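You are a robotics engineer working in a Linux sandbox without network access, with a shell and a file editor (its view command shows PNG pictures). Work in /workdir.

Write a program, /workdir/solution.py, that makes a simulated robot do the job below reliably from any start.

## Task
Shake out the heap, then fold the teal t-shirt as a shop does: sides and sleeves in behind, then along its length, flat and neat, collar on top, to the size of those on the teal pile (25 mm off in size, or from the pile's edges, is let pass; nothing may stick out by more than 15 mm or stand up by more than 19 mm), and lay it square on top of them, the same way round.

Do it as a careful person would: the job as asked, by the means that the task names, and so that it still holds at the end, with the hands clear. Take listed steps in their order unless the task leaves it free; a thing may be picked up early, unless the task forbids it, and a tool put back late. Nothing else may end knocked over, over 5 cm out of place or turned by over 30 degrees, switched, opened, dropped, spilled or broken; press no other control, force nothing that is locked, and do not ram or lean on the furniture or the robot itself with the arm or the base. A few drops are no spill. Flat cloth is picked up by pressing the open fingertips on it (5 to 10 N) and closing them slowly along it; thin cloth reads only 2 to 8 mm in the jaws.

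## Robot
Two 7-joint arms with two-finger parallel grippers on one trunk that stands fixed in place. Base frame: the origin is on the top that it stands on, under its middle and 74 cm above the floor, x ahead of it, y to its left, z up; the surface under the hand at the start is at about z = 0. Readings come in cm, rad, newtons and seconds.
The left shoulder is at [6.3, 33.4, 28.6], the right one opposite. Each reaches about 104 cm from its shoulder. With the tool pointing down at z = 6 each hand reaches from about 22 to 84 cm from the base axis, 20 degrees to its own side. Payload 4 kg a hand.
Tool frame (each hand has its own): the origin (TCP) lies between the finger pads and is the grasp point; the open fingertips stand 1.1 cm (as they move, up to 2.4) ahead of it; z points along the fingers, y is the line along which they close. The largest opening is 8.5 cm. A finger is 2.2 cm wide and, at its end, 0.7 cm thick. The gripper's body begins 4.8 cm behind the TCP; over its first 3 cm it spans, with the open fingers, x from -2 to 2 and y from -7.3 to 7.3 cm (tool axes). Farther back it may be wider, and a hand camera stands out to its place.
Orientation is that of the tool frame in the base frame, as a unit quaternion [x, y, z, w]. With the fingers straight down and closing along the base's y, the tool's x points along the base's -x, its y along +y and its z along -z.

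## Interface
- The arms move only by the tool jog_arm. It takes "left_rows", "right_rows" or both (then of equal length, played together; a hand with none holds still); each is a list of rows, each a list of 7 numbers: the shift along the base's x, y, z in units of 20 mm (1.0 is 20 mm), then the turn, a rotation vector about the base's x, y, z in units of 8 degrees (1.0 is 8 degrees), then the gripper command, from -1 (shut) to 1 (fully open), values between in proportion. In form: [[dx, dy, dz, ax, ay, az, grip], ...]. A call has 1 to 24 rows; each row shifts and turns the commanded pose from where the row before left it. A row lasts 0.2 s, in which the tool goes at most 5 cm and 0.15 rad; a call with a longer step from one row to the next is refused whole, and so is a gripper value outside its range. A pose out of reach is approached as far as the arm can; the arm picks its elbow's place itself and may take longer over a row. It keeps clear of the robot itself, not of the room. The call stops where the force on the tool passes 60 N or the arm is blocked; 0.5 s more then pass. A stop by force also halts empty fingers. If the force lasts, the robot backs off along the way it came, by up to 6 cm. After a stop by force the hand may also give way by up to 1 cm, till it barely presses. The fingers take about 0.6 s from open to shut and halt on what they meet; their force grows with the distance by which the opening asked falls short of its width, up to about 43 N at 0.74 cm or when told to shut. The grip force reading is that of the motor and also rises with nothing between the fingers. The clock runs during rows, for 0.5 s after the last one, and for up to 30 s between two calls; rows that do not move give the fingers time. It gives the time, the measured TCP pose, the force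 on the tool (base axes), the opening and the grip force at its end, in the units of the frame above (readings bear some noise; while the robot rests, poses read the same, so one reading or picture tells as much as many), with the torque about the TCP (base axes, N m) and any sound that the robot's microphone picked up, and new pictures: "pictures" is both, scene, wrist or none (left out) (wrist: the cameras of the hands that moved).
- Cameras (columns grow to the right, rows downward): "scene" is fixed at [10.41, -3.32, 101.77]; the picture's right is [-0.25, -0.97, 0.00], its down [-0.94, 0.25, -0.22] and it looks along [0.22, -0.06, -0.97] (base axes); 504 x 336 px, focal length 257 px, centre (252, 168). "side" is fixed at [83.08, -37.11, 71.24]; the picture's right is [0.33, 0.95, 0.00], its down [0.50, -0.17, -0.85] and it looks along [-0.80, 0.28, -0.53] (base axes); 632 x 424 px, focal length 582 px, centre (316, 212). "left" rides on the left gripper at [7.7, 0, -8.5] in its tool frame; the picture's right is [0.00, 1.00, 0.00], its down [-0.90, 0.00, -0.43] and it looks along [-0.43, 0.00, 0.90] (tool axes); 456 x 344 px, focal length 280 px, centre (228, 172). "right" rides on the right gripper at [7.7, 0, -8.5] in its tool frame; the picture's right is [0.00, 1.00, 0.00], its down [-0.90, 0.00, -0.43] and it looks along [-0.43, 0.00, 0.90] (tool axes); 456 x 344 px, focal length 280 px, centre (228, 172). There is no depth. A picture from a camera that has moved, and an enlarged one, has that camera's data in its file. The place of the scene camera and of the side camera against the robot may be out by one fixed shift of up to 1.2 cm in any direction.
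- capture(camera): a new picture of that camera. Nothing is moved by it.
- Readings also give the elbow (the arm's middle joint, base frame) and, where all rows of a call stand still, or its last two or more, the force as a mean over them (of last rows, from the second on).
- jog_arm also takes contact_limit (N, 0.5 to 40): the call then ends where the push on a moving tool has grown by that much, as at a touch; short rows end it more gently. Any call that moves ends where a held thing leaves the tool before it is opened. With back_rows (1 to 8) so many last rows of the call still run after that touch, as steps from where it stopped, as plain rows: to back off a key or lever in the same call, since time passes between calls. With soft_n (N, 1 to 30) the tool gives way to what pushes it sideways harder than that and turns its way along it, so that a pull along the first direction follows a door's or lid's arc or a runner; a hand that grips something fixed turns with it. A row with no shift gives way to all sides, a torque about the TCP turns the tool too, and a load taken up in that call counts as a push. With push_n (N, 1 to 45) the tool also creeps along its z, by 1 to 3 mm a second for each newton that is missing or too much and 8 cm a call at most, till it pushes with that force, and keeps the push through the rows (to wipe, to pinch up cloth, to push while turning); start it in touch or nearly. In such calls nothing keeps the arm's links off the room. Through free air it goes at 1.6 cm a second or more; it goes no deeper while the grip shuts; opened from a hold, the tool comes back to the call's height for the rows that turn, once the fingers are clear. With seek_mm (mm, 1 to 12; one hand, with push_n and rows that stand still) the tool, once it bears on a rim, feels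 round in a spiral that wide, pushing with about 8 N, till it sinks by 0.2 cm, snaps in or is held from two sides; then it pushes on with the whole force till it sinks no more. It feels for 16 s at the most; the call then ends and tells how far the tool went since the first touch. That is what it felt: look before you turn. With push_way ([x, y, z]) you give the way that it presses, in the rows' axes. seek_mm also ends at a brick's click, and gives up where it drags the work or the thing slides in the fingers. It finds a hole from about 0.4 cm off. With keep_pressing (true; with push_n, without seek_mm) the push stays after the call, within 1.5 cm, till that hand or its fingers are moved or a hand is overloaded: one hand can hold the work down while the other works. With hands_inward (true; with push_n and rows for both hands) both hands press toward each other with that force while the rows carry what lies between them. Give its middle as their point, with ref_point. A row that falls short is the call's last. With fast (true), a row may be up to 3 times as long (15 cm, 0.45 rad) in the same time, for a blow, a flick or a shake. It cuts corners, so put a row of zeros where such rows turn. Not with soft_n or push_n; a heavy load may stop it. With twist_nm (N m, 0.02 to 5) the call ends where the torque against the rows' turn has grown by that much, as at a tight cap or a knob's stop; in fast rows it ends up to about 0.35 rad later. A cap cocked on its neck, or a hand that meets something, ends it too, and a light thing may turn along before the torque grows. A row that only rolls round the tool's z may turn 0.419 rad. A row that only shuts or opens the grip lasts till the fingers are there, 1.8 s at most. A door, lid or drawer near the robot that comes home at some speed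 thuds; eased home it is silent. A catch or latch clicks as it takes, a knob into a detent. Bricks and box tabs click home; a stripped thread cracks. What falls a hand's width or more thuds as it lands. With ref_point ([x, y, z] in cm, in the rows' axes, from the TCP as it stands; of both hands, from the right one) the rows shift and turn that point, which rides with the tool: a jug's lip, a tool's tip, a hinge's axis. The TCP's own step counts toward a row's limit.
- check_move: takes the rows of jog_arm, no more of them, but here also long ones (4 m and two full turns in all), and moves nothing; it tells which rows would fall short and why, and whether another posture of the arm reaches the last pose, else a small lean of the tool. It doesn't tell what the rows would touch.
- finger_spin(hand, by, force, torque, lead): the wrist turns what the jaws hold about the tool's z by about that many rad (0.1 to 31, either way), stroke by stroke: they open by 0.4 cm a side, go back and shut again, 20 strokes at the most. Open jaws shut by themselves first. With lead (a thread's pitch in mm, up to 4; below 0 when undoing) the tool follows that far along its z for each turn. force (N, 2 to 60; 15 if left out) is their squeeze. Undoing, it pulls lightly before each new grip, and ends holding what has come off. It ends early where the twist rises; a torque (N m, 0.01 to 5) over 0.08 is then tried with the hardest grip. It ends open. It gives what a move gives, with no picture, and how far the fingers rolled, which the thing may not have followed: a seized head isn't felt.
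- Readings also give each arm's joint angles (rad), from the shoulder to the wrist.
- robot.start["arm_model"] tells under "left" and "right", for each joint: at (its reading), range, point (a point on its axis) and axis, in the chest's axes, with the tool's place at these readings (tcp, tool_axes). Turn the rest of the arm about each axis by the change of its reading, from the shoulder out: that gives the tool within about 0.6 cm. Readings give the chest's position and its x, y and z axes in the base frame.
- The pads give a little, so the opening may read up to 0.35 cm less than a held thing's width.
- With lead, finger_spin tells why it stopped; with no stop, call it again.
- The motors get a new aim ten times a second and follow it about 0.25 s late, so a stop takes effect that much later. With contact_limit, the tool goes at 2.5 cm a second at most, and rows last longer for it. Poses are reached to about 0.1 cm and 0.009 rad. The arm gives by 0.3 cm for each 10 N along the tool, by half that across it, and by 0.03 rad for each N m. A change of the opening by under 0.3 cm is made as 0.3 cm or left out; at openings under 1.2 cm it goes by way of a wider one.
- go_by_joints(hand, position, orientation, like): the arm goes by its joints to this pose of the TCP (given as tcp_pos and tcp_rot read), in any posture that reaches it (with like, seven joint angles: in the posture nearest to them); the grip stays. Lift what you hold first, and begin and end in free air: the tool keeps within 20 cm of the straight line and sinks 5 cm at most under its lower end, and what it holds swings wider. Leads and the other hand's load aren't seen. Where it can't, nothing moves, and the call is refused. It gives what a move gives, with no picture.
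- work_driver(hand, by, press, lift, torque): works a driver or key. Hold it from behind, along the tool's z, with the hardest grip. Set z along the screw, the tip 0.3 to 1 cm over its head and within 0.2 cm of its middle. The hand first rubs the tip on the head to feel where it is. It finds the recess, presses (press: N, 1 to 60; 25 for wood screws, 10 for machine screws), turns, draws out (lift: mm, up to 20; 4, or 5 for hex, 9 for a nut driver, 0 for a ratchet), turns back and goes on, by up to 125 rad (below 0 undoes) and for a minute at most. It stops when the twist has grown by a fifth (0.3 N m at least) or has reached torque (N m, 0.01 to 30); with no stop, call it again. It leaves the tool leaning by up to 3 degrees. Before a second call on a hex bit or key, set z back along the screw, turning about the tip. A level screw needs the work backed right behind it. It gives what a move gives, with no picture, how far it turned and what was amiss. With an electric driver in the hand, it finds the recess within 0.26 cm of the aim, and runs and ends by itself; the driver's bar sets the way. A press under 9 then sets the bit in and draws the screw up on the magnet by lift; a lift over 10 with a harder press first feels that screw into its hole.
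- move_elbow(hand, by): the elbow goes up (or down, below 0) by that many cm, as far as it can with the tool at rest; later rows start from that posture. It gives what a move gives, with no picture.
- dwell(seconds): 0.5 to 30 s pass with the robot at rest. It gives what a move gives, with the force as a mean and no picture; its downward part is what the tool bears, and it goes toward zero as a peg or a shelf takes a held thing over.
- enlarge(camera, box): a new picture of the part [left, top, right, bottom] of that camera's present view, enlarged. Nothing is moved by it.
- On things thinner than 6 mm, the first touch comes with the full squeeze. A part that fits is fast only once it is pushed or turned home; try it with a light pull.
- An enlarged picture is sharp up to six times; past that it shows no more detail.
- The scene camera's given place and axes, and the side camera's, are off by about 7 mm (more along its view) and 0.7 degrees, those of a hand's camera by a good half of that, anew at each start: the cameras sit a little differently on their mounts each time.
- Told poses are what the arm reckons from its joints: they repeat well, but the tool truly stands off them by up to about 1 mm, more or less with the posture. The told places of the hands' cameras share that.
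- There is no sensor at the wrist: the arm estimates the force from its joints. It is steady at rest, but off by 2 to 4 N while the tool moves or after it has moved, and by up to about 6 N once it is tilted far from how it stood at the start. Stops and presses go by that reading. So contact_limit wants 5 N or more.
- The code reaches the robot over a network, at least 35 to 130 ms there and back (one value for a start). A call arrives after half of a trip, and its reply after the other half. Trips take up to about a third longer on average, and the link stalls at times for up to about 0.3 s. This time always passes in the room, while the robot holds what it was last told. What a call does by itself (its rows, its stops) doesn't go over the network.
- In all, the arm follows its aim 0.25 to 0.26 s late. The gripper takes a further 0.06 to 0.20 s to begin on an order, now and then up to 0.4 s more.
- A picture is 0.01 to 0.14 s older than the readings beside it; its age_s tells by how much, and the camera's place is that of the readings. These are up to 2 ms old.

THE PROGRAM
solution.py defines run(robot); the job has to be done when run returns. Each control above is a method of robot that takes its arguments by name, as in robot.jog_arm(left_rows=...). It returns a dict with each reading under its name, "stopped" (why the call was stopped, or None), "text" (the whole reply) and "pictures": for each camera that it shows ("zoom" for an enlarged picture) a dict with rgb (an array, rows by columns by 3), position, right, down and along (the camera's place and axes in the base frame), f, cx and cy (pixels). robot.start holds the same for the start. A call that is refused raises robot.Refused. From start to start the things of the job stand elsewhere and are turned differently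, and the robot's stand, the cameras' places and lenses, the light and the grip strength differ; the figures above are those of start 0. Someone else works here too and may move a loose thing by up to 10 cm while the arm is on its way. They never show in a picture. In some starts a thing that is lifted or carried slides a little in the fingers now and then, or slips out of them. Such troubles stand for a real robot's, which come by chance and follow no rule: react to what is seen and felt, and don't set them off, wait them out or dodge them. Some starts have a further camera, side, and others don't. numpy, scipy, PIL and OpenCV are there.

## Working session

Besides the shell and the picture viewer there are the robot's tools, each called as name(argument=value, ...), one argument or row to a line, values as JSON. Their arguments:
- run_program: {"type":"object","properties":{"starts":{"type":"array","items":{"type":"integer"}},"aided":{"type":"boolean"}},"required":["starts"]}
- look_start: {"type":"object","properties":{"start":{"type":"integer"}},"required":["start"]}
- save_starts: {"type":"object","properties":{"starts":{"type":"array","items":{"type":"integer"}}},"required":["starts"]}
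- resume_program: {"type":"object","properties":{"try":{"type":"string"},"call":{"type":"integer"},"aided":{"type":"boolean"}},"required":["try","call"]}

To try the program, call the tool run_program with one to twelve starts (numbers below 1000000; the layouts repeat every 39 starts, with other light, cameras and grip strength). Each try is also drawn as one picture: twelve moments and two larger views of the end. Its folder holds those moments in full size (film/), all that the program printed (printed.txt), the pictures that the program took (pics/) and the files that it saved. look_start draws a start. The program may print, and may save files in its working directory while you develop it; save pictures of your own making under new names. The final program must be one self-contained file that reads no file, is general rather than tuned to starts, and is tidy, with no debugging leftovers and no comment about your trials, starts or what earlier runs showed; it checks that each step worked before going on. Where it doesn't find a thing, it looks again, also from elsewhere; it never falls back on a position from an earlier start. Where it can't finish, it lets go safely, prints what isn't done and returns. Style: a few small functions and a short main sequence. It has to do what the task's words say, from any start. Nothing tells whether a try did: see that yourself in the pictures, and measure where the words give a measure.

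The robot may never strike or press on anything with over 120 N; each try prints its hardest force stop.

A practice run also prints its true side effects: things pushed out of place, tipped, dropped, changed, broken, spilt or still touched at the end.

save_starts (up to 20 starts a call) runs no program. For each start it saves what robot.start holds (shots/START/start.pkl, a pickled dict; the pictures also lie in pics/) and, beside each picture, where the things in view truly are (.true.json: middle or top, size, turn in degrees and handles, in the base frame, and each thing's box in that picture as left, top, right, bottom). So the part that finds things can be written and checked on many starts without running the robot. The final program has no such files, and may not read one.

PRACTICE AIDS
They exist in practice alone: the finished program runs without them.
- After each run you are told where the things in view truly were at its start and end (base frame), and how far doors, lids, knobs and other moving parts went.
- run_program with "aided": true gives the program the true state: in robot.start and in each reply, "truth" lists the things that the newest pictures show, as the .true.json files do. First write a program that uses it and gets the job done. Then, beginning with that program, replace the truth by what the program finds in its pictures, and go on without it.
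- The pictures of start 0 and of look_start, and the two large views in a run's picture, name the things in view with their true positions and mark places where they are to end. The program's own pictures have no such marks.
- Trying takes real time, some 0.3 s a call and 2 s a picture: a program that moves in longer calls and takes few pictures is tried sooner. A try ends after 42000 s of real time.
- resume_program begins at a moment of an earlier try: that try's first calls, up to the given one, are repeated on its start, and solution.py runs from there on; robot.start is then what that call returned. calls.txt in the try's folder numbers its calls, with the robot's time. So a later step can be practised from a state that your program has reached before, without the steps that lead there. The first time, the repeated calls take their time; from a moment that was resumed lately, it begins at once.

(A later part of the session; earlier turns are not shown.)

```bash
cd /workdir; cat src/arms.py; cat src/dev.py
```

```text
# ---------------------------------------------------------------- moving

def grip_for(opening):
    return opening / 4.25 - 1


def tip_ahead(opening):
    """How far the fingertips stand ahead of the TCP."""
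    return 1.1 + 1.3 * np.sqrt(1 - (opening / 8.5) ** 2)


def change(start, end):
    """The shift and the turn from one (place, orientation) to another, in the units of a row."""
    return np.r_[(end[0] - start[0]) / 2, (end[1] * start[1].inv()).as_rotvec(degrees=True) / 8]


def part_way(start, end, share):
    turn = Rotation.from_rotvec(share * (end[1] * start[1].inv()).as_rotvec())
    return start[0] + share * (end[0] - start[0]), turn * start[1], end[2]


class Arms:
    """The two arms. A leg of a move maps hands to (place, orientation or camera heading, grip); what is left out stays."""

    def __init__(self, robot):
        self.robot, self.state, self.laden = robot, robot.start, set()
        self.grip = {hand: 1.0 for hand in HANDS}
        self.wish = {hand: self.rot(hand) for hand in HANDS}

    def pos(self, hand):
        return np.array(self.state[hand + "_tcp_pos"], float)

    def rot(self, hand):
        return Rotation.from_quat(self.state[hand + "_tcp_rot"])

    def tips(self, hand):
        return self.pos(hand) + self.rot(hand).apply([0, 0, tip_ahead(0)])

    def width(self, hand):
        return self.state[hand + "_width"]

    def go(self, hand, p, rot):
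        """Go by the joints, which puts the elbow on top, or else straight."""
        self.wish[hand], aimed = rot, aim(hand, p, rot)
        try:
            self.state = self.robot.go_by_joints(hand=hand, position=[float(c) for c in p], orientation=aimed.as_quat().tolist(),
                                                 like=posture(hand, p, aimed).tolist())
        except self.robot.Refused:
            note("REFUSED", hand=hand, p=p)
            self.move({hand: (p, rot)})

    def park(self, hand):
        self.go(hand, [32, 72 * SIDE[hand], 34], 0)

    def unwind(self, hands):
        """Bring the elbow of a free, raised hand back on top where it has wandered off."""
        for hand in hands:
            p, rot = self.pos(hand), self.rot(hand)
            off = abs(self.state[hand + "_joint angles"] - posture(hand, p, rot))[[0, 2]].max()
            if off > 0.55 and p[2] > 12 and hand not in self.laden:
                note("unwind", hand=hand, off=off)
                self.go(hand, p, rot)

    def jog(self, rows, may_stop=False, **options):
        self.state = self.robot.jog_arm(**{hand + "_rows": np.array(r, float).tolist() for hand, r in rows.items()}, **options)
        self.grip.update({hand: r[-1][6] for hand, r in rows.items()})
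        shut = {hand for hand in self.laden if self.grip[hand] == -1}
        self.laden = {hand for hand in shut if self.width(hand) > EMPTY}
        require(self.laden == shut, "the cloth slipped from the fingers")
        require(may_stop or not self.state["stopped"] or "left the tool" in self.state["stopped"] and not self.laden, self.state["stopped"])

    def path(self, hands, legs, step):
        """The hands' poses and grips from where they are through the legs, a row apart."""
        path = [{hand: (self.pos(hand), self.rot(hand), self.grip[hand]) for hand in hands}]
        for leg in legs:
            start, end = path[-1], {}
            for hand in hands:
                given = leg.get(hand, ())
                p, self.wish[hand], grip = given + (start[hand][0], self.wish[hand], start[hand][2])[len(given):]
                end[hand] = (np.asarray(p, float), aim(hand, p, self.wish[hand]), grip)
            sizes = [np.linalg.norm(change(start[hand], end[hand]).reshape(2, 3), axis=1) * [2 / step, 1] for hand in hands]
            count = max(1, int(np.ceil(np.max(sizes))))
            path += [{hand: part_way(start[hand], end[hand], k / count) for hand in hands} for k in range(1, count + 1)]
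        return path

    def move(self, *legs, step=4.5, misses=0):
        """Go through the legs; where a call ends early, go on from there."""
        hands = [hand for hand in HANDS if any(hand in leg for leg in legs)]
        path = self.path(hands, legs, step)
        for first in range(0, len(path) - 1, 24):
            part = path[first:first + 25]
            self.jog({hand: [[*change(a[hand], b[hand]), b[hand][2]] for a, b in zip(part, part[1:])] for hand in hands})
            off = [max(np.linalg.norm(self.pos(hand) - poses[hand][0]) for hand in hands) for poses in part]
            if off[-1] > 1.2 + misses / 2:
                note("SHORT", off=off[-1], at=np.argmin(off), of=len(part) - 1, text=[l for l in self.state["text"].splitlines() if "reach" in l][:2])
                require(misses < 4, "a hand does not get to its place")
                self.unwind(hands)
                return self.move(*path[first + np.argmin(off[:-1]) + 1:], step=step, misses=misses + 1)

    def set_grip(self, hands, grip):
        self.jog({hand: [[0] * 6 + [grip]] for hand in hands}, may_stop=True)

    def squeeze(self, hands):
        """Shut anew where the fingers have halted on the cloth's bulk."""
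        for opening in (0.5, 1.0, 0.5):
            weak = [hand for hand in hands if self.state[hand + "_grasp_force"] < 16]
            if weak:
                self.jog({hand: [[0] * 6 + [grip] for grip in (grip_for(opening), -1)] for hand in weak}, may_stop=True)

    def feel_height(self, hand, p):
        """The height of what lies under p, by touch."""
        self.move({hand: (at_height(p, 14), 0, -1)})
        self.jog({hand: [[0, 0, -0.25, 0, 0, 0, -1]] * 24}, may_stop=True, contact_limit=6)
        height = self.tips(hand)[2]
        self.move({hand: (at_height(p, 20),)})
        return height

    def picture(self, hand):
        return self.robot.capture(camera=hand)["pictures"][hand]

    def look(self, hand, eye, target, top=(1.0, 0.0, 0.0), grip=1.0):
        self.move({hand: (*view_pose(eye, target, top), grip)})
        return self.picture(hand)

    def search(self, hand, eyes, find):
        """Look down from one place after the other until find sees its thing in the picture."""
        for eye in eyes:
            try:
                return find(self.look(hand, eye, at_height(eye) - [2, 0, 0], grip=-1))
            except Trouble:
                if eye is eyes[-1]:
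                    raise

    def pinch(self, targets, opening, level, creep):
        """Press the open fingertips on the cloth at each hand's (place, orientation) and draw them together.

        With a unit vector for creep, the finger on that side stays where it is.
        """
        above, poses = (by_tips({hand: (at_height(p, level + tip_ahead(opening) + z), rot) for hand, (p, rot) in targets.items()}, ROLL)
                        for z in (4.0, -2.0))
        self.move({hand: (*pose, grip_for(opening)) for hand, pose in above.items()})
        self.move(poses, step=2.5)
        gaps = np.r_[np.linspace(opening, 0.75, 1 + int((opening - 0.75) / 0.8)), 0]
        while len(gaps) > 1:
            rows = [[*creep * (before - gap) / 4, 0, 0, 0, grip_for(gap)] for before, gap in zip(gaps, gaps[1:])]
            self.jog(dict.fromkeys(targets, rows), may_stop=True, push_n=7, push_way=[0, 0, -1])
            gaps = gaps[1:][gaps[1:] < max(map(self.width, targets)) + 0.4] if self.state["stopped"] else []
        self.squeeze(targets)

    def take(self, targets, least=(), inward=STILL, opening=5.0, level=0.3, creep=STILL):
        """Pinch, and again a little farther in where the jaws hold less than least gives for that hand."""
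        self.move(by_tips({hand: (at_height(p, level + 12.5), rot) for hand, (p, rot) in targets.items()}, ROLL))
        self.unwind(targets)
        for wanted in (dict(least), dict(least), {}):
            self.pinch(targets, opening, level, creep)
            note("took", widths=[100 * self.width(hand) for hand in HANDS], forces=[self.state[hand + "_grasp_force"] for hand in HANDS])
            self.laden |= {hand for hand in targets if self.width(hand) > wanted.get(hand, EMPTY)}
            targets = {hand: (p + inward, rot) for hand, (p, rot) in targets.items() if hand not in self.laden}
            if not targets:
                return
            opening = min(opening + 1.0, 8.4)
            self.set_grip(targets, grip_for(opening))
            self.move({hand: (self.pos(hand) + 5 * UP,) for hand in targets})
        raise Trouble("the fingers do not get hold of the cloth")

    def scoop(self, edges, heading, opening, bite, least, level=0.3):
        """Take the cloth's edge at each hand's place and give the places of the fingertips.

        One finger stands on the cloth, bite from the edge toward heading, and the other sweeps the edge up to it.
        """
        into, rot = way(heading), pitched(heading, heading + 90, 8)
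        targets = {hand: (p + (bite - opening / 2) * into, rot) for hand, p in edges.items()}
        self.take(targets, dict.fromkeys(edges, least), 0.5 * into, opening, level, into)
        return {hand: at_height(self.tips(hand)) for hand in edges}

    def release(self, hands):
        """Let go and draw back, shaking off a corner that stays caught in the left fingers."""
        self.set_grip(hands, grip_for(3.5))
        self.move({hand: (self.pos(hand) + 6 * UP,) for hand in hands}, {hand: (self.pos(hand) + [6.4, 0, 16], 0) for hand in hands}, step=2.5)
        for opening in (8.5, 2.0, 8.5):
            if "left" in hands and cloth_in_fingers(self.picture("left")):
                note("SNAG")
                self.set_grip(["left"], grip_for(opening))
                self.shake(["left"])
            else:
                return

    def lay_edge(self, both, place, sweep, opening):
        """Let go of a held edge at place and stroke it out flat along sweep; both gives the leg for a place."""
        self.set_grip(HANDS, grip_for(opening))
        self.move(both(place), both(place + sweep), both(place + sweep + 6 * UP), step=2.5)

    def pat(self, hand, spots, opening):
        """Set the open fingertips down on one (place, camera heading) after the other."""
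        def leg(spot, rise):
            return by_tips({hand: (spot[0] + rise * UP, spot[1])}, ROLL, grip_for(opening))

        self.move(leg(spots[0], 13))
        self.move(*[leg(spot, rise) for spot in spots for rise in (7, 0, 0, 7)], leg(spots[-1], 18), step=3.5)

    def shake(self, hands):
        self.jog({hand: [[0, 0, dz, 0, 0, 0, self.grip[hand]] for dz in (-3.5, 0, 3.5, 0)] for hand in hands}, fast=True)

    def stretch(self):
        """Draw the right hand away until the cloth between the hands is taut; gives its y with the cloth just slack."""
        self.jog({"right": [[0, -0.5, 0, 0, 0, 0, -1]] * 9}, may_stop=True, contact_limit=5)
        return self.pos("right")[1] + 1.0


# ================================================================ development only
import sys, time
def L(*a):
    with open("log.txt", "a") as f: print(*a, file=f)
def fmt(x):
    if isinstance(x, SimpleNamespace): return "{" + " ".join(f"{k}={fmt(v)}" for k, v in vars(x).items()) + "}"
    try: return str(np.round(np.asarray(x, float), 2 if np.ndim(x) == 0 else 1).tolist())
    except Exception: return str(x)
def note(tag, **k):
    L("##", tag, " ".join(f"{a}={fmt(b)}" for a, b in k.items()))
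    if tag == "peek":
        for c in k["cams"]: SPY.capture(camera=c)
    if tag == "pile":
        if not hasattr(V, "layout"):
            V.layout = min(PLAN, key=lambda i: np.hypot(*(k["pile"].middle[:2] - PLAN[i][0]))); vars(V).update(PLAN[V.layout][1]); L("## variant", vars(V))
        L("## true", [(t["centre"], t["yaw"]) for t in SPY.piles or []])
    if tag == "TROUBLE":
        print("trouble:", k["amiss"], SPY.last["t"])
        for c in ("scene", "side"):
            with suppress(SPY.Refused): SPY.capture(camera=c)
        if SPY.last["t"] > 330: raise SystemExit
class Spy:
    def __init__(s, robot):
        s.r = robot; s.start = robot.start; s.Refused = robot.Refused; s.n = 0; s.t0 = time.time(); s.truth = None; s.piles = None; s.last = robot.start
    def __getattr__(s, name):
        def call(**k):
            fr, st = sys._getframe(1), []
            while fr and fr.f_code.co_name not in ("run", "do_job"):
                st.append(fr.f_code.co_name); fr = fr.f_back
            st = [x for x in st[::-1] if x not in ("jog", "picture", "search", "shake_out", "fold_first_side", "<listcomp>")]
            if V.slip and name == "jog_arm" and k.get("fast") and "draw_over_edge" in st:
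                COUNT.append(1)
                if len(COUNT) == V.slip[0]:
                    L("## INJECT", V.slip); k = {V.slip[1] + "_rows": [[0] * 6 + [0]] * 3 + [[0] * 6 + [-1]] * 6}
            r = getattr(s.r, name)(**k); s.n += 1
            T = r.get("truth") or []
            for t in T:
                if t["name"] == "teal t-shirt": s.truth = t
            P = [t for t in T if t["name"].startswith("folded")]
            if P: s.piles = P
            if name in ("capture", "enlarge"):
                tag = "-".join(st[:2]) + "_" + k["camera"]
                t = s.truth
                L(f"{s.n} PIC {tag}", *([t["own_corners"], "neck", t["neck"], "open", t["lies_open"], "top", t["top_z"], "box", t["corners"]] if t else []))
            else:
                s.last = r
                L(f"{s.n} {'/'.join(st)} t={r['t']} real={time.time()-s.t0:.0f}", *[f"| {r[h+'_tcp_pos']} F{r[h+'_force']} w{r[h+'_width']}/{r[h+'_grasp_force']} q{np.round(r[h+'_joint angles'][:3], 1).tolist()}" for h in HANDS], "STOP " + r["stopped"] if r.get("stopped") else "")
            return r
        return call
def run(robot):
    global SPY
    SPY = Spy(robot)
    with suppress(SystemExit):
        do_job(SPY)
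COUNT = []
V = SimpleNamespace(taper=2.7, gain=0.9, deep=1.5, second=4.5, third=1.5, slip=None)
B = dict(second=1.5, third=4.5)
PLAN = {0: ((37, 24), {}), 1: ((50, 30), B), 2: ((46, 40), B), 4: ((46, 30), {}), 6: ((52, 40), {}), 21: ((39, 20), B), 24: ((45, 24), B), 28: ((47.5, 25), {}), 34: ((49, 20), B)}
```

```bash
cd /workdir; sed -n 1,420p src/main.py
```

```text
# ---------------------------------------------------------------- looking round

def survey(arms, pile):
    pics = [arms.look("left", at_height(pile.middle, 50) + [dx, 0, 0], pile.middle + [dx / 3 - 6, 0, 0]) for dx in (-4, 8)]
    arms.go("left", [54, pile.middle[1], 27], 0)
    return Relief(pics, pile)


def measure_pile(arms, pile):
    """Note where the pile stands now, with its size and its print; gives the picture taken of it."""
    pic = arms.look("left", at_height(pile.middle, 58) + [2, 0, 0], pile.middle - [6, 0, 0])
    vars(pile).update(vars(box_round(Plan(pic, pile.top - 0.7).keep_pile())))
    pile.hem_y = pile.middle[1] - 23 - np.clip(pile.middle[1] - 37, 0, 2)
    pile.print = survey(arms, pile).print_place()
    note("pile", pile=pile)
    return pic


def find_pile(arms):
    """The pile; top is its height by touch, far the table's far end and hem_y a free line beside it."""
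    arms.go("right", [45, -50, 45], 0)
    arms.go("left", [44, 12, 48], -20)
    pile = arms.search("left", ([38, 26, 70], [46, 8, 70], [34, 44, 70], [50, 26, 70]), lambda pic: box_round(Plan(pic, 3.0).keep_pile()))
    pile.top = arms.feel_height("left", pile.middle)
    pile.far = table_end(Plan(measure_pile(arms, pile), 0.0), pile.middle[1] - 32.5)
    note("far", far=pile.far)
    return pile


def see_shirt(pic, pile, z=0.5):
    plan, pile_seen = Plan(pic, z), SimpleNamespace(**vars(pile))
    pile_seen.middle = pile.middle + (pile.middle - at_height(plan.eye)) * 0.5 * pile.top / (plan.eye[2] - pile.top)
    return plan.keep(~plan.inside(pile_seen, 1.5))


def overview(arms, pile):
    y = pile.hem_y - 33
    arms.move({"left": ([42, pile.middle[1] + 6, 38], -50, 1), "right": ([44, min(y, -25), 38], 0, -1)})
    arms.unwind(["left"])
    plan = arms.search("right", ([39, y, 73], [48, y - 20, 66], [32, y + 12, 66]), lambda pic: see_shirt(pic, pile))
    arms.go("right", [46, -40, 36], -20)
    return plan


def find_tip(arms, pile, middle, leftward):
    """A place just inside the end of cloth that sticks out farthest, by preference leftward, and the way that it points."""
    eye = np.array([max(middle[0], 34), middle[1], 55])
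    plan = see_shirt(arms.look("right", eye, at_height(middle) - [3, 0, 0], at_height(eye) - [6, -33, 0]), pile, 1.0)
    middle, rim = plan.xyz[plan.cloth].mean(0), plan.rim()
    reach = np.linalg.norm(rim - middle + [0, leftward, 0], axis=1) * (rim[:, 0] < pile.far - 1)
    tip = rim[np.linalg.norm(rim - rim[reach.argmax()], axis=1) < 1.5].mean(0)
    out = unit(tip - middle)
    return tip - 2.8 * out, bearing(out)


def find_collar(plan, shoulders=((3.5, -13), (3.5, 13)), near=None):
    """The middle of the collar's points, the way to the hem and the way to the far side."""
    origin, heading, score = plan.fit([shoulders[0], *COLLAR, shoulders[1]], range(63, 115, 3), near)
    note("collar", neck=origin + 2.2 * way(heading), heading=heading, score=score, yellow=area(plan.yellow))
    require(score > 0.55, "the collar does not lie open")
    return origin, way(heading), way(heading - 90)


# ---------------------------------------------------------------- shaking out

def level_hand(heading):
    return tool(way(heading), -UP)


def facing(hand, p, heading):
    """Of heading and its opposite, the one that puts the camera on the side away from the arm's base."""
    outward = bearing(np.subtract(p, [6, 33 * SIDE[hand], 0]))
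    return outward + (heading - outward + 90) % 180 - 90


def take_tip(arms, pile, leftward):
    """Take the shirt on the table by a tip with the right hand."""
    plan = overview(arms, pile)
    p, heading = find_tip(arms, pile, plan.xyz[plan.cloth].mean(0), leftward)
    arms.take({"right": (p, facing("right", p, heading))}, inward=-1.5 * way(heading))


def catch_lowest(arms, holder, catcher):
    """Lift the shirt high with one hand, shake it and take its lowest tip with the other; gives the hanging length."""
    side = SIDE[catcher]
    arms.move({holder: (at_height(arms.pos(holder), 22),)}, *[{holder: ([x, -8 * side, z], 30 * side)} for x, z in ((44, 60), (45, 99))])
    arms.shake([holder])
    arms.go(catcher, [58, 40 * side, 27], level_hand(-100 * side))
    top, ahead = arms.pos(holder), way(-88 * side)
    for _ in range(3):
        arms.move({catcher: ([59, 16 * side, 27], level_hand(-115 * side), 1)})
        first = lowest_ray(arms.picture(catcher), top)
        require(np.linalg.norm(top - sum(first)) > 40, "the shirt does not hang out")
        arms.move({catcher: (sum(first) - 17 * ahead + 1.8 * UP, level_hand(-88 * side))})
        tip = meeting_point([first, lowest_ray(arms.picture(catcher), top)])
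        note("tip", first=sum(first), tip=tip, length=np.linalg.norm(top - tip))
        if np.linalg.norm(tip - sum(first)) < 14:
            arms.move({catcher: (tip - 9 * ahead + 2 * UP,)}, {catcher: (tip - 0.5 * ahead + 2 * UP,)}, step=3)
            arms.set_grip([catcher], -1)
            arms.squeeze([catcher])
            if arms.width(catcher) > EMPTY:
                arms.laden.add(catcher)
                return np.linalg.norm(top - tip)
            arms.move({catcher: (tip - 15 * ahead, level_hand(-88 * side), 1)})
    raise Trouble("the lowest tip was not caught")


def lay_diagonal(arms, pile, holder, catcher):
    """Shake the shirt by the held place and the one farthest from it, lay it down toward the robot and free the right hand."""
    length, side = catch_lowest(arms, holder, catcher), SIDE[catcher]
    x0, left = min(55, pile.far - 10), pile.hem_y - 1
    x1, right = max(22, x0 - 30), left - min(68, length - 7)
    y = {"left": left, "right": right}

    def both(x, z):
        return {"left": ([x, left, z], 70), "right": ([x, right, z], 0)}

    arms.move({holder: ([44, (y[holder] - 8 * side) / 2, 80], 10),
               catcher: ([46, max(y[catcher], -35), 42], tool([0.4, -0.8 * side, -1], way(80 * side)))}, both(x0, 54))
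    arms.shake(HANDS)
    arms.move(both(x0 - 1, 44), both(x1, 13))
    arms.set_grip(["right"], 0.2)
    arms.move({"right": ([x1 + 6, right + 4, 30], -10, 1)})
    require(length > 57, "the shirt was not held across its diagonal")
    return see_shirt(arms.look("right", [x0 - 3, right + 26, 54], [x0 - 9, right + 26, 0]), pile)


def bare_shoulder(arms, pile):
    """Lay the shirt down by its diagonal till a sleeve lies open on the side of the hem's corner that the left hand holds.

    Gives a place on that sleeve's shoulder and the heading to the hem.
    """
    for holder, catcher in (("right", "left"), ("left", "right")):
        plan = lay_diagonal(arms, pile, holder, catcher)
        origin, heading, score = plan.fit(SLEEVE, range(90, 181, 3))
        off = origin + LENGTH * way(heading) + HALF_HEM * way(heading - 90) - at_height(arms.pos("left"))
        note("diagonal", neck=origin + 2.2 * way(heading), heading=heading, score=score, yellow=area(plan.yellow), off=off)
        if score > 0.58 and 110 < heading < 162 and np.linalg.norm(off - [-14, 0, 0]) < 15:
            return origin + 8.8 * way(heading) + 21 * way(heading - 90), heading
    raise Trouble("no sleeve lies open")


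def along_y(left, right, camera=-90, rise=0.0):
    """Legs for two hands that hold a line of the shirt across the robot."""
    return lambda x, z, back=0.0: {"left": ([x, left, z + rise], camera), "right": ([x - back, right, z], -90)}


def take_shoulder(arms, pile):
    """With the hem's corner in the left hand, take the shoulder on the same side and lift both."""
    (p, heading), left = bare_shoulder(arms, pile), pile.hem_y - 1
    arms.take({"right": (p, heading - 180)})
    arms.move({"right": (p + [-3, -6, 18], heading - 190), "left": ([33, left, 26], 70)}, along_y(left, left - 54, 70, 1.5)(44, 59))
    return along_y(left, arms.stretch(), 70, 1.5)


def draw_over_edge(arms, pile, both):
    """Shake the shirt by the held line and draw it over the table's far edge, so that it lies flat with that line near the robot."""
    x = np.clip(max(pile.far - 52, pile.hem_y + 2), 15, 22)
    arms.move(both(46, 58))
    arms.shake(HANDS)
    back = np.clip(min(x + 52 - pile.far, (-51 - arms.pos("right")[1]) / 2), 0, 3.5)
    arms.move(both(pile.far + 8, 54), both(pile.far + 9, 27), both(pile.far - 11, 20), both(x + 3, 7, back), both(x, 3.5, back))
    arms.release(HANDS)
    return overview(arms, pile)


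def take_far_line(arms, pile, plan, half, taper=0.0):
    """Pinch the flat shirt at the shoulder, half from its middle, and at the hem, nearer to it by taper, and lift that line."""
    origin, u, far = find_collar(plan, ((4.3, -15), (3.5, 13)))
    side = plan.edge(plan.edge(origin + 30 * u + 5 * far, u) - 8 * u, far)
    half = min(half, pile.far - 4 - max(origin[0], side[0] - HALF_HEM))
    on_line = side - (HALF_HEM + 0.3 - half + 0.9 * taper) * far
    shoulder = origin + (0.42 * half) * u + half * far
    u = unit(on_line - shoulder)
    hem = plan.edge(on_line - 8 * u, u) - 2.5 * u
    note("line", side=side, shoulder=shoulder, hem=hem, length=np.linalg.norm(hem - shoulder), area=area(plan.cloth))
    require(50 < np.linalg.norm(hem - shoulder) < 63, "the shirt does not lie flat")
    arms.take({"left": (hem, bearing(-u)), "right": (shoulder, bearing(-u))}, {"left": 0.265 if half < 18 else 0.21}, -1.5 * u)
    length, left = (arms.pos("left") - arms.pos("right")) @ u, pile.hem_y - 2.5
    slack = along_y(left, left - length + 1)
    arms.move(slack((shoulder[0] + hem[0]) / 2 - 6, 20), slack(48, 57))
    return along_y(left, left - length - 2)


def shake_out(arms, pile):
    """Make the shirt that the right hand holds lie flat, front up, with its collar to the right."""
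    plan = draw_over_edge(arms, pile, take_shoulder(arms, pile))
    note("flat", area=area(plan.cloth), yellow=area(plan.yellow))
    if area(plan.yellow) < 12:
        plan = draw_over_edge(arms, pile, take_far_line(arms, pile, plan, 20.2))
    require(area(plan.yellow) >= 12, "the shirt does not lie front up")
    return plan


# ---------------------------------------------------------------- folding

def fold_first_side(arms, pile, plan):
    """Lift the shirt by its first crease and lay it on its front, which leaves that side and its sleeve folded in."""
    return draw_over_edge(arms, pile, take_far_line(arms, pile, plan, pile.width / 2 - 0.7, 1.4))


def sleeve_end(plan, pile, origin, u, far):
    """The edge of the far sleeve beside its tip, or as far out as a finger can stand on the table."""
    cloth = plan.xyz[plan.cloth]
    cloth = cloth[(cloth[:, 0] < pile.far - 2.7) & ((cloth - origin) @ u < 34)]
    along, out = (cloth - origin) @ u, (cloth - origin) @ far
    tip = along[out > out.max() - 1.5]
    return origin + min(tip.min() + 2.5, tip.mean()) * u + (out.max() - 0.4) * far


def fold_second_side(arms, pile, plan):
    """Fold the far side and its sleeve in, a little more at the hem, which is to lie hidden."""
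    origin, u, far = find_collar(plan, ((4.3, -15), (3.0, 12)))
    near = [plan.edge(origin + d * u, -far) for d in (9, 59)]
    corner = plan.edge(plan.edge(origin + 40 * u + 14 * far, u) - 2.6 * u, far)
    edges = {"right": sleeve_end(plan, pile, origin, u, far), "left": corner}
    note("half", near=[(n - origin) @ far for n in near], edges=[[(p - origin) @ u, (p - origin) @ far] for p in edges.values()])
    require(abs((origin - near[0]) @ far - pile.width / 2 + 1) < 3.5 and abs((corner - near[1]) @ far - HALF_HEM - pile.width / 2) < 6,
            "the first side is not folded in")
    heading = bearing(near[1] - near[0]) - 90
    far = way(heading)
    tips = arms.scoop(edges, heading + 180, opening=4.6, bite=3.3, least=0.13)
    beyond = {hand: (p - near[0]) @ far - pile.width + 1.6 + V.taper * ((p - origin) @ u - 6) / 59 for hand, p in tips.items()}

    def both(share, shift=STILL):
        leg = {}
        for hand, p in tips.items():
            r = beyond[hand] - 0.8 * share
            z = 0.8 + 1.5 * share + 0.8 * max(r, 4) * np.sin(np.pi * share)
            leg[hand] = (p + (r * np.cos(np.pi * share) - beyond[hand]) * far + z * UP + shift, pitched(heading, heading - 90, 33 * share - 8))
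        return by_tips(leg, ROLL)

    arms.move(*[both(k / 6) for k in range(1, 7)], step=3.5)
    arms.lay_edge(lambda shift: both(1, shift), STILL, -5 * far, 4.0)
    plan = overview(arms, pile)
    strip = box_round(plan)
    note("strip", box=strip, sides=[[((plan.xyz[plan.cloth] - near[0]) @ far)[abs((plan.xyz[plan.cloth] - origin) @ u - d) < 1].min(initial=99), ((plan.xyz[plan.cloth] - near[0]) @ far)[abs((plan.xyz[plan.cloth] - origin) @ u - d) < 1].max(initial=-99)] for d in (8, 20, 34, 48, 62)])
    require(abs(strip.width + 2 - pile.width) < 5 and abs(strip.length - LENGTH) < 5, "the second side is not folded in")
    return plan


def take_corners(arms, plan, middle, u, far_hand, side_in, **scoop):
    """Take the end that lies from middle along u, side_in from its corners; gives the middle between the hands and the way from right to left."""
    end, edges = plan.edge(middle, u), {}
    for hand in HANDS:
        out = way(bearing(u) - 90) * (1 if hand == far_hand else -1)
        side = plan.edge(end - 4.5 * u + 6 * out, out)
        edges[hand] = plan.edge(side - 2.5 * out - 3 * u, u) + (2.5 - side_in) * out
    spare = max(0, 19 - np.linalg.norm(np.subtract(*edges.values()))) / 2 * unit(np.subtract(*edges.values()))
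    note("corners", edges=list(edges.values()))
    tips = list(arms.scoop({hand: p + SIDE[hand] * spare for hand, p in edges.items()}, bearing(-u), **scoop).values())
    return np.mean(tips, 0), np.subtract(*tips)


def fold_length(arms, pile, plan):
    """Take the strip's hem, draw the strip along the table and lay the hem on the shoulders; gives where it then lies."""
    origin, u, far = find_collar(plan)
    high, low = (np.mean([plan.edge(origin + d * u + 6 * far * (s > 0), s * far) for s in (1, -1)], 0) for d in (8, 62))
    hem = see_shirt(arms.look("left", low + [6, 4, 42], low + [-1, 4, 0]), pile)
    middle, across = take_corners(arms, hem, low, unit(low - high), "right", 2.7, opening=4.0, bite=3.2, least=0.14, level=0.6)
    half = np.linalg.norm(across) / 2
    x, y = min(42, pile.far - 17), min(pile.middle[1] - 52, -22)

    def both(p, heading=-90, pitch=0):
        return by_tips({hand: (p - SIDE[hand] * (half + 0.3) * way(heading + 90),
                               pitched(heading, heading + 90, max(pitch, -10) if hand == "left" else pitch)) for hand in HANDS})

    arms.move(both([x, middle[1] + 4, 12.5]), both([x + 1, y + 46, 29.5], pitch=-15))
    arms.move(both([x, y + 35, 27.5], -93), both([x - 1, y + 26, 23.5], -95), both([x - 1, y + 18, 18.5], -95), step=3.5)
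    origin = find_collar(see_shirt(arms.picture("right"), pile, 0.2), ((3.0, -12), (3.0, 12)), np.array([x - 3, y - 2, 0]))[0]
    u = unit([x + 2.5, y + 46, 0] - origin)
    last = origin + (2 * pile.length - LENGTH + 3.7) * u + 1.0 * way(bearing(u) + 90) + 2.5 * UP
    arms.move(both(last + 4 * u + 7 * UP, bearing(-u), -8), both(last, bearing(-u), -25), step=3)
    arms.lay_edge(lambda p: both(p, bearing(-u), -25), last, -5 * u, 4.0)
    return origin + pile.length / 2 * u, u


def check_packet(arms, pile, middle, u):
    """The folded shirt's rectangle on the table, with its heading from the collar to the fold, and its plan."""
    arms.move({"right": ([46, -48, 24], 0, 1), "left": ([38, middle[1], 24], 0, 1)})
    plan = see_shirt(arms.look("left", at_height(middle, 50) + [2, 0, 0], middle - [4, 0, 0]), pile, 1.3)
    box = box_round(plan)
    box.heading = bearing(way(box.heading) * np.sign(way(box.heading) @ u))
    note("packet", box=box)
    require(abs(box.length - pile.length) < 5 and abs(box.width + 1.5 - pile.width) < 5, "the folded shirt is not of the pile's size")
    return box, plan


# ---------------------------------------------------------------- laying it on the pile

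def stand_back(arms, pile):
    arms.move({"right": ([42, -25, 35], 10, 1), "left": ([42, pile.middle[1] + 4, 35], 0, 1)})


def lay_on_pile(arms, pile, box, plan):
    """Lift the folded shirt by the corners of its fold, turn its front to the robot and lay it on the pile, collar first."""
    with suppress(Trouble):
        measure_pile(arms, pile)
    u, e, bite, turn = way(box.heading), way(pile.heading), 4.0, box.heading - 180
    collar = box.middle - box.length / 2 * u
    with suppress(Trouble):
        collar = find_collar(plan, ((3.0, -12), (3.0, 12)))[0]
    arms.move({"left": (at_height(box.middle + 17 * u, 24) + [12, 0, 0], 0, 1)})
    middle, across = take_corners(arms, plan, box.middle, u, "left", 3.3, opening=6.0, bite=bite, least=0.44, level=1.1)
    reach = np.linalg.norm(pile.middle - [6, -33, 0])
    half, skew = np.linalg.norm(across) / 2, np.clip(0.9 * (collar - middle) @ unit(across) - 0.12 * (reach - 74.5), -2.5, 2.5)
    hang, lifted, square = pile.top + box.length + 2.5 - bite, middle - 12 * u, pile.heading + 2.2 * skew - 2.4
    start = pile.middle - 16.3 * e - (0.45 * skew + 0.1) * way(pile.heading + 90)
    last = pile.middle + (box.length / 2 + 2.3 - bite) * e - 0.3 * way(pile.heading + 90) + (pile.top + 2) * UP
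    note("skew", skew=(collar - middle) @ unit(across), lean=skew, square=square, half=half, reach=reach)

    def both(p, heading=square, pitch=-25):
        return by_tips({hand: (p + SIDE[hand] * (half + 0.2) * way(heading + 90), pitched(heading, heading + 90, pitch)) for hand in HANDS},
                       PITCH if p[2] < 20 else None)

    arms.move(both(middle - u + 12 * UP, turn, 0), both(middle - 7 * u + 26 * UP, turn, 0), step=3)
    arms.move(*[both(lifted + (start - lifted) * [share ** 2, share, 0] + (hang + 4.5) * UP, turn + (square - turn) * turned, -25 * share ** 2)
                for share, turned in ((0, 0.25), (0.25, 0.5), (0.5, 0.75), (0.75, 1), (0.95, 1), (1, 1))], step=3.5)
    note("peek", cams=("scene",))
    arms.move(*[both(start + ahead * e + (hang - down) * UP) for ahead, down in ((2, 0), (7.5, 6.5), (15.5, 13.5))],
              both(last - 9 * e + 9.5 * UP), both(last - 3 * e + 3 * UP), both(last), step=2.8)
    note("peek", cams=("scene",))
    arms.lay_edge(lambda p: {hand: (q + 2.2 * (0.42 + rot.apply(UP) @ e) * UP, rot) for hand, (q, rot) in both(p).items()}, last, 5 * e, 4.5)
    arms.move(both(at_height(last - 4 * e, 24)))
    stand_back(arms, pile)


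# ---------------------------------------------------------------- making it neat

def tuck_in(arms, pile, relief, least):
    """Push the sides in between the shut hands where one reaches out over the pile by more than least."""
    overhang, u = relief.overhang(pile).clip(0), relief.u[:, 0]
    rows, clear = np.sort(peaks(overhang.max(0) * (abs(u - 1.5) < 15), u[:, None], least, 2.6), None), overhang.max(1) + 3

    def both(row, out, rise):
        middle = at_height(pile.middle + u[row] * way(pile.heading), pile.top + rise)
        return by_tips({hand: (middle + SIDE[hand] * v * way(pile.heading + 90), pile.heading)
                        for hand, v in zip(HANDS, np.full(2, pile.width / 2) + out)}, ROLL, -1)

    def stroke(row):
        inner = 0.7 - np.minimum(V.gain * overhang[:, row - 3:row + 4].max(1), V.deep)
        return [both(row, *place) for place in ((clear, -1.2), (1.7, -1.2), (1.5, 0.4), (1.5, 0.4), (inner, 0.4), (inner, 0.4), (clear, 0.4))]

    if len(rows):
        note("tuck", at=u[rows], most=overhang.max(1))
        arms.move(both(rows[0], clear, 14))
        arms.unwind(HANDS)
        arms.move(*[leg for row in rows for leg in stroke(row)], both(rows[-1], clear, 16), step=2.5)
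        stand_back(arms, pile)


def pat_lumps(arms, pile, relief, least, opening):
    """Press down what stands up by more than least, with the fingertips along the nearest edge."""
    cells = peaks(relief.excess(pile), relief.xyz, least, 3.5)
    note("lumps", lumps=[[relief.u[c], relief.v[c], relief.z[c]] for c in cells])
    if cells:
        order = sorted((abs(relief.u[c]) > max(11, abs(relief.v[c]) + 3), relief.u[c] + 3 * relief.v[c], c) for c in cells)
        arms.pat("left", [(at_height(1.025 * relief.xyz[c] - 0.025 * pile.middle, pile.top + 0.9), pile.heading - (0 if across else 90))
                          for across, _, c in order], opening)


def tidy(arms, pile):
    """Tuck the laid shirt's sides in and pat it flat, by turns; gives the last look at the pile."""
    relief = survey(arms, pile)
    note("did", what="lay", faults=faults(relief, pile))
    for mend, *how in ((tuck_in, 0.4), (pat_lumps, 0.5, 4.5), (tuck_in, 0.7), (pat_lumps, 0.6, V.second), (tuck_in, 1.3),
                       (pat_lumps, 0.8, V.third), (pat_lumps, 1.1, 4.5), (pat_lumps, 1.3, 1.5)):
        before = arms.state
        with suppress(Trouble):
            mend(arms, pile, relief, *how)
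        if arms.state is not before:
            relief = survey(arms, pile)
            note("did", what=mend.__name__, how=how, faults=faults(relief, pile))
    return relief


def faults(relief, pile):
    """The measures of the laid shirt that are off by more than is let pass."""
    shirt, shift = relief.shirt_on(pile), relief.print_place() - pile.print
    left, right = relief.overhang(pile)[:, abs(relief.u[:, 0] - 1.5) < pile.length / 2 - 5]
    end = np.where(shirt, relief.u, 0)[:, abs(relief.v[0]) < pile.width / 2 - 4].max(0) - pile.length / 2
    bulge = max((edge - np.polyval(np.polyfit(range(len(edge)), edge, 1), range(len(edge)))).max() for edge in (left, right, end))
    measures = {"collar": (shift + 0.7, 2.5), "fold": (end.max() - 0.9, 2.5), "length": (end.max() - shift - 2.2, 2.5),
                "left side": (left.max(), 2.5), "right side": (right.max(), 2.5), "width": ((left + right).max() - 0.3, 2.5),
                "outline": (bulge, 1.5), "height": (relief.excess(pile).max() + 0.3, 1.9)}
    note("measures", **{k.replace(" ", "_"): v[0] for k, v in measures.items()})
    return [f"the {name} is off by {abs(off):.1f} cm" for name, (off, most) in measures.items() if abs(off) > most]


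# ---------------------------------------------------------------- starting over

def put_down(arms, pile):
    """Free both hands. One that holds the shirt lays it on the table, the held place leftmost."""
    holder = min(arms.laden, default=None)
    for hand in HANDS:
        if hand != holder:
            arms.set_grip([hand], 1)
            with suppress(Trouble):
                arms.move({hand: (at_height(arms.pos(hand), max(arms.pos(hand)[2], 24)),)})
            arms.park(hand)
    if holder:
        x = min(46, pile.far - 15)
        places = (at_height(arms.pos(holder), 45), [x, -8, 80], [x, -24, 80], [x, -24, 45], [x - 17, -8, 5])
        with suppress(Trouble):
            arms.move({holder: (places[0],)}, *[{holder: (p, 0)} for p in places[1:]])
            arms.release([holder])
        arms.laden.clear()
        put_down(arms, pile)


def take_again(arms, pile):
    """Take the shirt anew with the right hand: by the collar's end if it lies on the pile, else by a tip."""
    leftward = 8 if arms.laden else -8
    put_down(arms, pile)
    relief = survey(arms, pile)
    raised = ndimage.binary_erosion(relief.cloth & (relief.z > pile.top + 0.6), iterations=5)
    if area(raised) < 40:
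        return take_tip(arms, pile, leftward)
```

```bash
cd /workdir; sed -n 420,460p src/main.py; diff old/src24/main.py src/main.py; ls runs | tail -30; nproc; free -g
```

```text
        return take_tip(arms, pile, leftward)
    collar = pile.middle + (1.8 - pile.length / 2) * way(pile.heading) - 7 * way(pile.heading + 90)
    p = min(relief.xyz[raised], key=lambda p: np.linalg.norm(p - collar))
    note("back", p=p, collar=collar)
    p += unit(collar - p) * min(3.5, np.linalg.norm(collar - p))
    arms.park("left")
    arms.go("right", [44, 0, 32], 50)
    arms.take({"right": (p, pile.heading + 70)}, inward=2 * way(pile.heading), level=pile.top + 1.5)


# ---------------------------------------------------------------- the job

def do_job(robot):
    arms, pile = Arms(robot), None
    for _ in range(ROUNDS):
        try:
            if pile:
                take_again(arms, pile)
            else:
                pile = find_pile(arms)
                take_tip(arms, pile, 0)
            plan = shake_out(arms, pile)
            plan = fold_first_side(arms, pile, plan)
            plan = fold_second_side(arms, pile, plan)
            lay_on_pile(arms, pile, *check_packet(arms, pile, *fold_length(arms, pile, plan)))
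            amiss = faults(tidy(arms, pile), pile)
            break
        except (Trouble, robot.Refused) as trouble:
            amiss = [str(trouble)]
            note("TROUBLE", amiss=amiss[0])
    with suppress(Trouble, robot.Refused):
        put_down(arms, pile)
    print("Not done: " + "; ".join(amiss) if amiss else "The shirt lies folded on the pile.")
16c16
<     pile.print = survey(arms, pile).print_pose()
---
>     pile.print = survey(arms, pile).print_place()
292a293,296
> def stand_back(arms, pile):
>     arms.move({"right": ([42, -25, 35], 10, 1), "left": ([42, pile.middle[1] + 4, 35], 0, 1)})
> 
> 
323c327
<     arms.move({"right": ([42, -25, 35], 10, 1), "left": ([42, pile.middle[1] + 4, 35], 0, 1)})
---
>     stand_back(arms, pile)
328,340d331
< def square_up(arms, pile, relief, least):
<     """Where the shoulders lie aside by more than least, press on the leading one and draw it to the pile's edge."""
<     left, right = relief.overhang(pile)[:, abs(relief.u[:, 0] + 7.5) < 4.5].mean(1)
<     shift, side, grip = np.clip(V.gain * (right - left) / 2, -3.5, 3.5), way(pile.heading + 90), grip_for(6.0)
<     note("aside", left=left, right=right, shift=shift)
<     if abs(right - left) / 2 > least:
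<         p = at_height(pile.middle - 6 * way(pile.heading) + (10.8 * np.sign(shift) - shift) * side, pile.top + 0.8)
<         arms.move(*[by_tips({"left": (p + rise * UP, pile.heading - 90)}, ROLL, grip) for rise in (13, 6, 0)], step=3.5)
<         still, draw = [0] * 6 + [grip], [*shift * side / 12, 0, 0, -np.degrees(shift / 24) / 48, grip]
<         arms.jog({"left": [still] * 3 + [draw] * 6 + [still]}, may_stop=True, push_n=8, push_way=[0, 0, -1])
<         arms.move({"left": (arms.pos("left") + 18 * UP,)})
< 
< 
342,353c333,351
<     """Push the sides in with the shut fingers where they reach out over the pile by more than least."""
<     for s, overhang in zip((1, -1), relief.overhang(pile)):
<         out, u, clear = s * way(pile.heading + 90), relief.u[:, 0], overhang.max() + 3
<         spots = [at_height(pile.middle + u[row] * way(pile.heading) + pile.width / 2 * out, pile.top)
<                  for row in sorted(peaks(overhang * (abs(u - 1.5) < 15), u[:, None], least, 2.6))]
<         strokes = [p + v * out + z * UP for p in spots for v, z in ((clear, -1), (1.6, 0.4), (0.7 - V.deep, 0.4), (0.7 - V.deep, 0.4), (clear, 0.4))]
<         if strokes:
<             note("tuck", side=s, at=[(p - pile.middle) @ way(pile.heading) for p in spots], most=overhang.max())
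<             strokes = [strokes[0] + 15 * UP, *strokes, strokes[-1] + 16 * UP]
<             legs = [by_tips({"left": (p, pile.heading + V.camera)}, ROLL if not V.camera else PITCH, -1 if not V.camera else grip_for(1.5)) for p in strokes]
<             arms.move(legs[0])
<             arms.move(*legs[1:], step=2.5)
---
>     """Push the sides in between the shut hands where one reaches out over the pile by more than least."""
>     overhang, u = relief.overhang(pile).clip(0), relief.u[:, 0]
>     rows, clear = np.sort(peaks(overhang.max(0) * (abs(u - 1.5) < 15), u[:, None], least, 2.6), None), overhang.max(1) + 3
> 
>     def both(row, out, rise):
>         middle = at_height(pile.middle + u[row] * way(pile.heading), pile.top + rise)
>         return by_tips({hand: (middle + SIDE[hand] * v * way(pile.heading + 90), pile.heading)
>                         for hand, v in zip(HANDS, np.full(2, pile.width / 2) + out)}, ROLL, -1)
> 
>     def stroke(row):
>         inner = 0.7 - np.minimum(V.gain * overhang[:, row - 3:row + 4].max(1), V.deep)
>         return [both(row, *place) for place in ((clear, -1.2), (1.7, -1.2), (1.5, 0.4), (1.5, 0.4), (inner, 0.4), (inner, 0.4), (clear, 0.4))]
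> 
>     if len(rows):
>         note("tuck", at=u[rows], most=overhang.max(1))
>         arms.move(both(rows[0], clear, 14))
>         arms.unwind(HANDS)
>         arms.move(*[leg for row in rows for leg in stroke(row)], both(rows[-1], clear, 16), step=2.5)
>         stand_back(arms, pile)
356c354
< def pat_lumps(arms, pile, relief, least):
---
> def pat_lumps(arms, pile, relief, least, opening):
361,362c359,361
<         order = sorted((abs(relief.u[c]) > 11, relief.u[c] + 3 * relief.v[c], c) for c in cells)
<         arms.pat("left", [(at_height(relief.xyz[c], pile.top + 0.9), pile.heading - (0 if across else 90)) for across, _, c in order])
---
>         order = sorted((abs(relief.u[c]) > max(11, abs(relief.v[c]) + 3), relief.u[c] + 3 * relief.v[c], c) for c in cells)
>         arms.pat("left", [(at_height(1.025 * relief.xyz[c] - 0.025 * pile.middle, pile.top + 0.9), pile.heading - (0 if across else 90))
>                           for across, _, c in order], opening)
366c365
<     """Draw the laid shirt square, tuck its sides in and pat it flat; gives the last look at the pile."""
---
>     """Tuck the laid shirt's sides in and pat it flat, by turns; gives the last look at the pile."""
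369,370c368,369
<     for mend, least in ((square_up, 0.6), (pat_lumps, 0.5), (square_up, 0.7), (tuck_in, 0.3), (pat_lumps, 0.55),
<                         (tuck_in, 1.0), (pat_lumps, 0.9), (pat_lumps, 1.3)):
---
>     for mend, *how in ((tuck_in, 0.4), (pat_lumps, 0.5, 4.5), (tuck_in, 0.7), (pat_lumps, 0.6, V.second), (tuck_in, 1.3),
>                        (pat_lumps, 0.8, V.third), (pat_lumps, 1.1, 4.5), (pat_lumps, 1.3, 1.5)):
373c372
<             mend(arms, pile, relief, least)
---
>             mend(arms, pile, relief, *how)
376c375
<             note("did", what=mend.__name__, faults=faults(relief, pile))
---
>             note("did", what=mend.__name__, how=how, faults=faults(relief, pile))
382c381
<     shirt, (shift, _, turn) = relief.shirt_on(pile), relief.print_pose() - pile.print
---
>     shirt, shift = relief.shirt_on(pile), relief.print_place() - pile.print
388c387
<                 "turn": (turn, 6), "outline": (bulge, 1.5), "height": (relief.excess(pile).max(), 1.9)}
---
>                 "outline": (bulge, 1.5), "height": (relief.excess(pile).max() + 0.3, 1.9)}
390c389
<     return [f"the {name} is off by {abs(off):.1f}" for name, (off, most) in measures.items() if abs(off) > most]
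---
>     return [f"the {name} is off by {abs(off):.1f} cm" for name, (off, most) in measures.items() if abs(off) > most]
023_start208
023_start211
023_start214
023_start217
023_start220
023_start225
024_start234
024_start236
024_start240
024_start241
024_start245
024_start249
024_start250
024_start253
024_start254
024_start255
024_start259
024_start264
025_start273
025_start274
025_start275
025_start277
025_start279
025_start294
025_start297
025_start299
025_start301
025_start302
025_start305
025_start307
2
               total        used        free      shared  buff/cache   available
Mem:               3           0           3           0           0           3
Swap:              0           0           0
```

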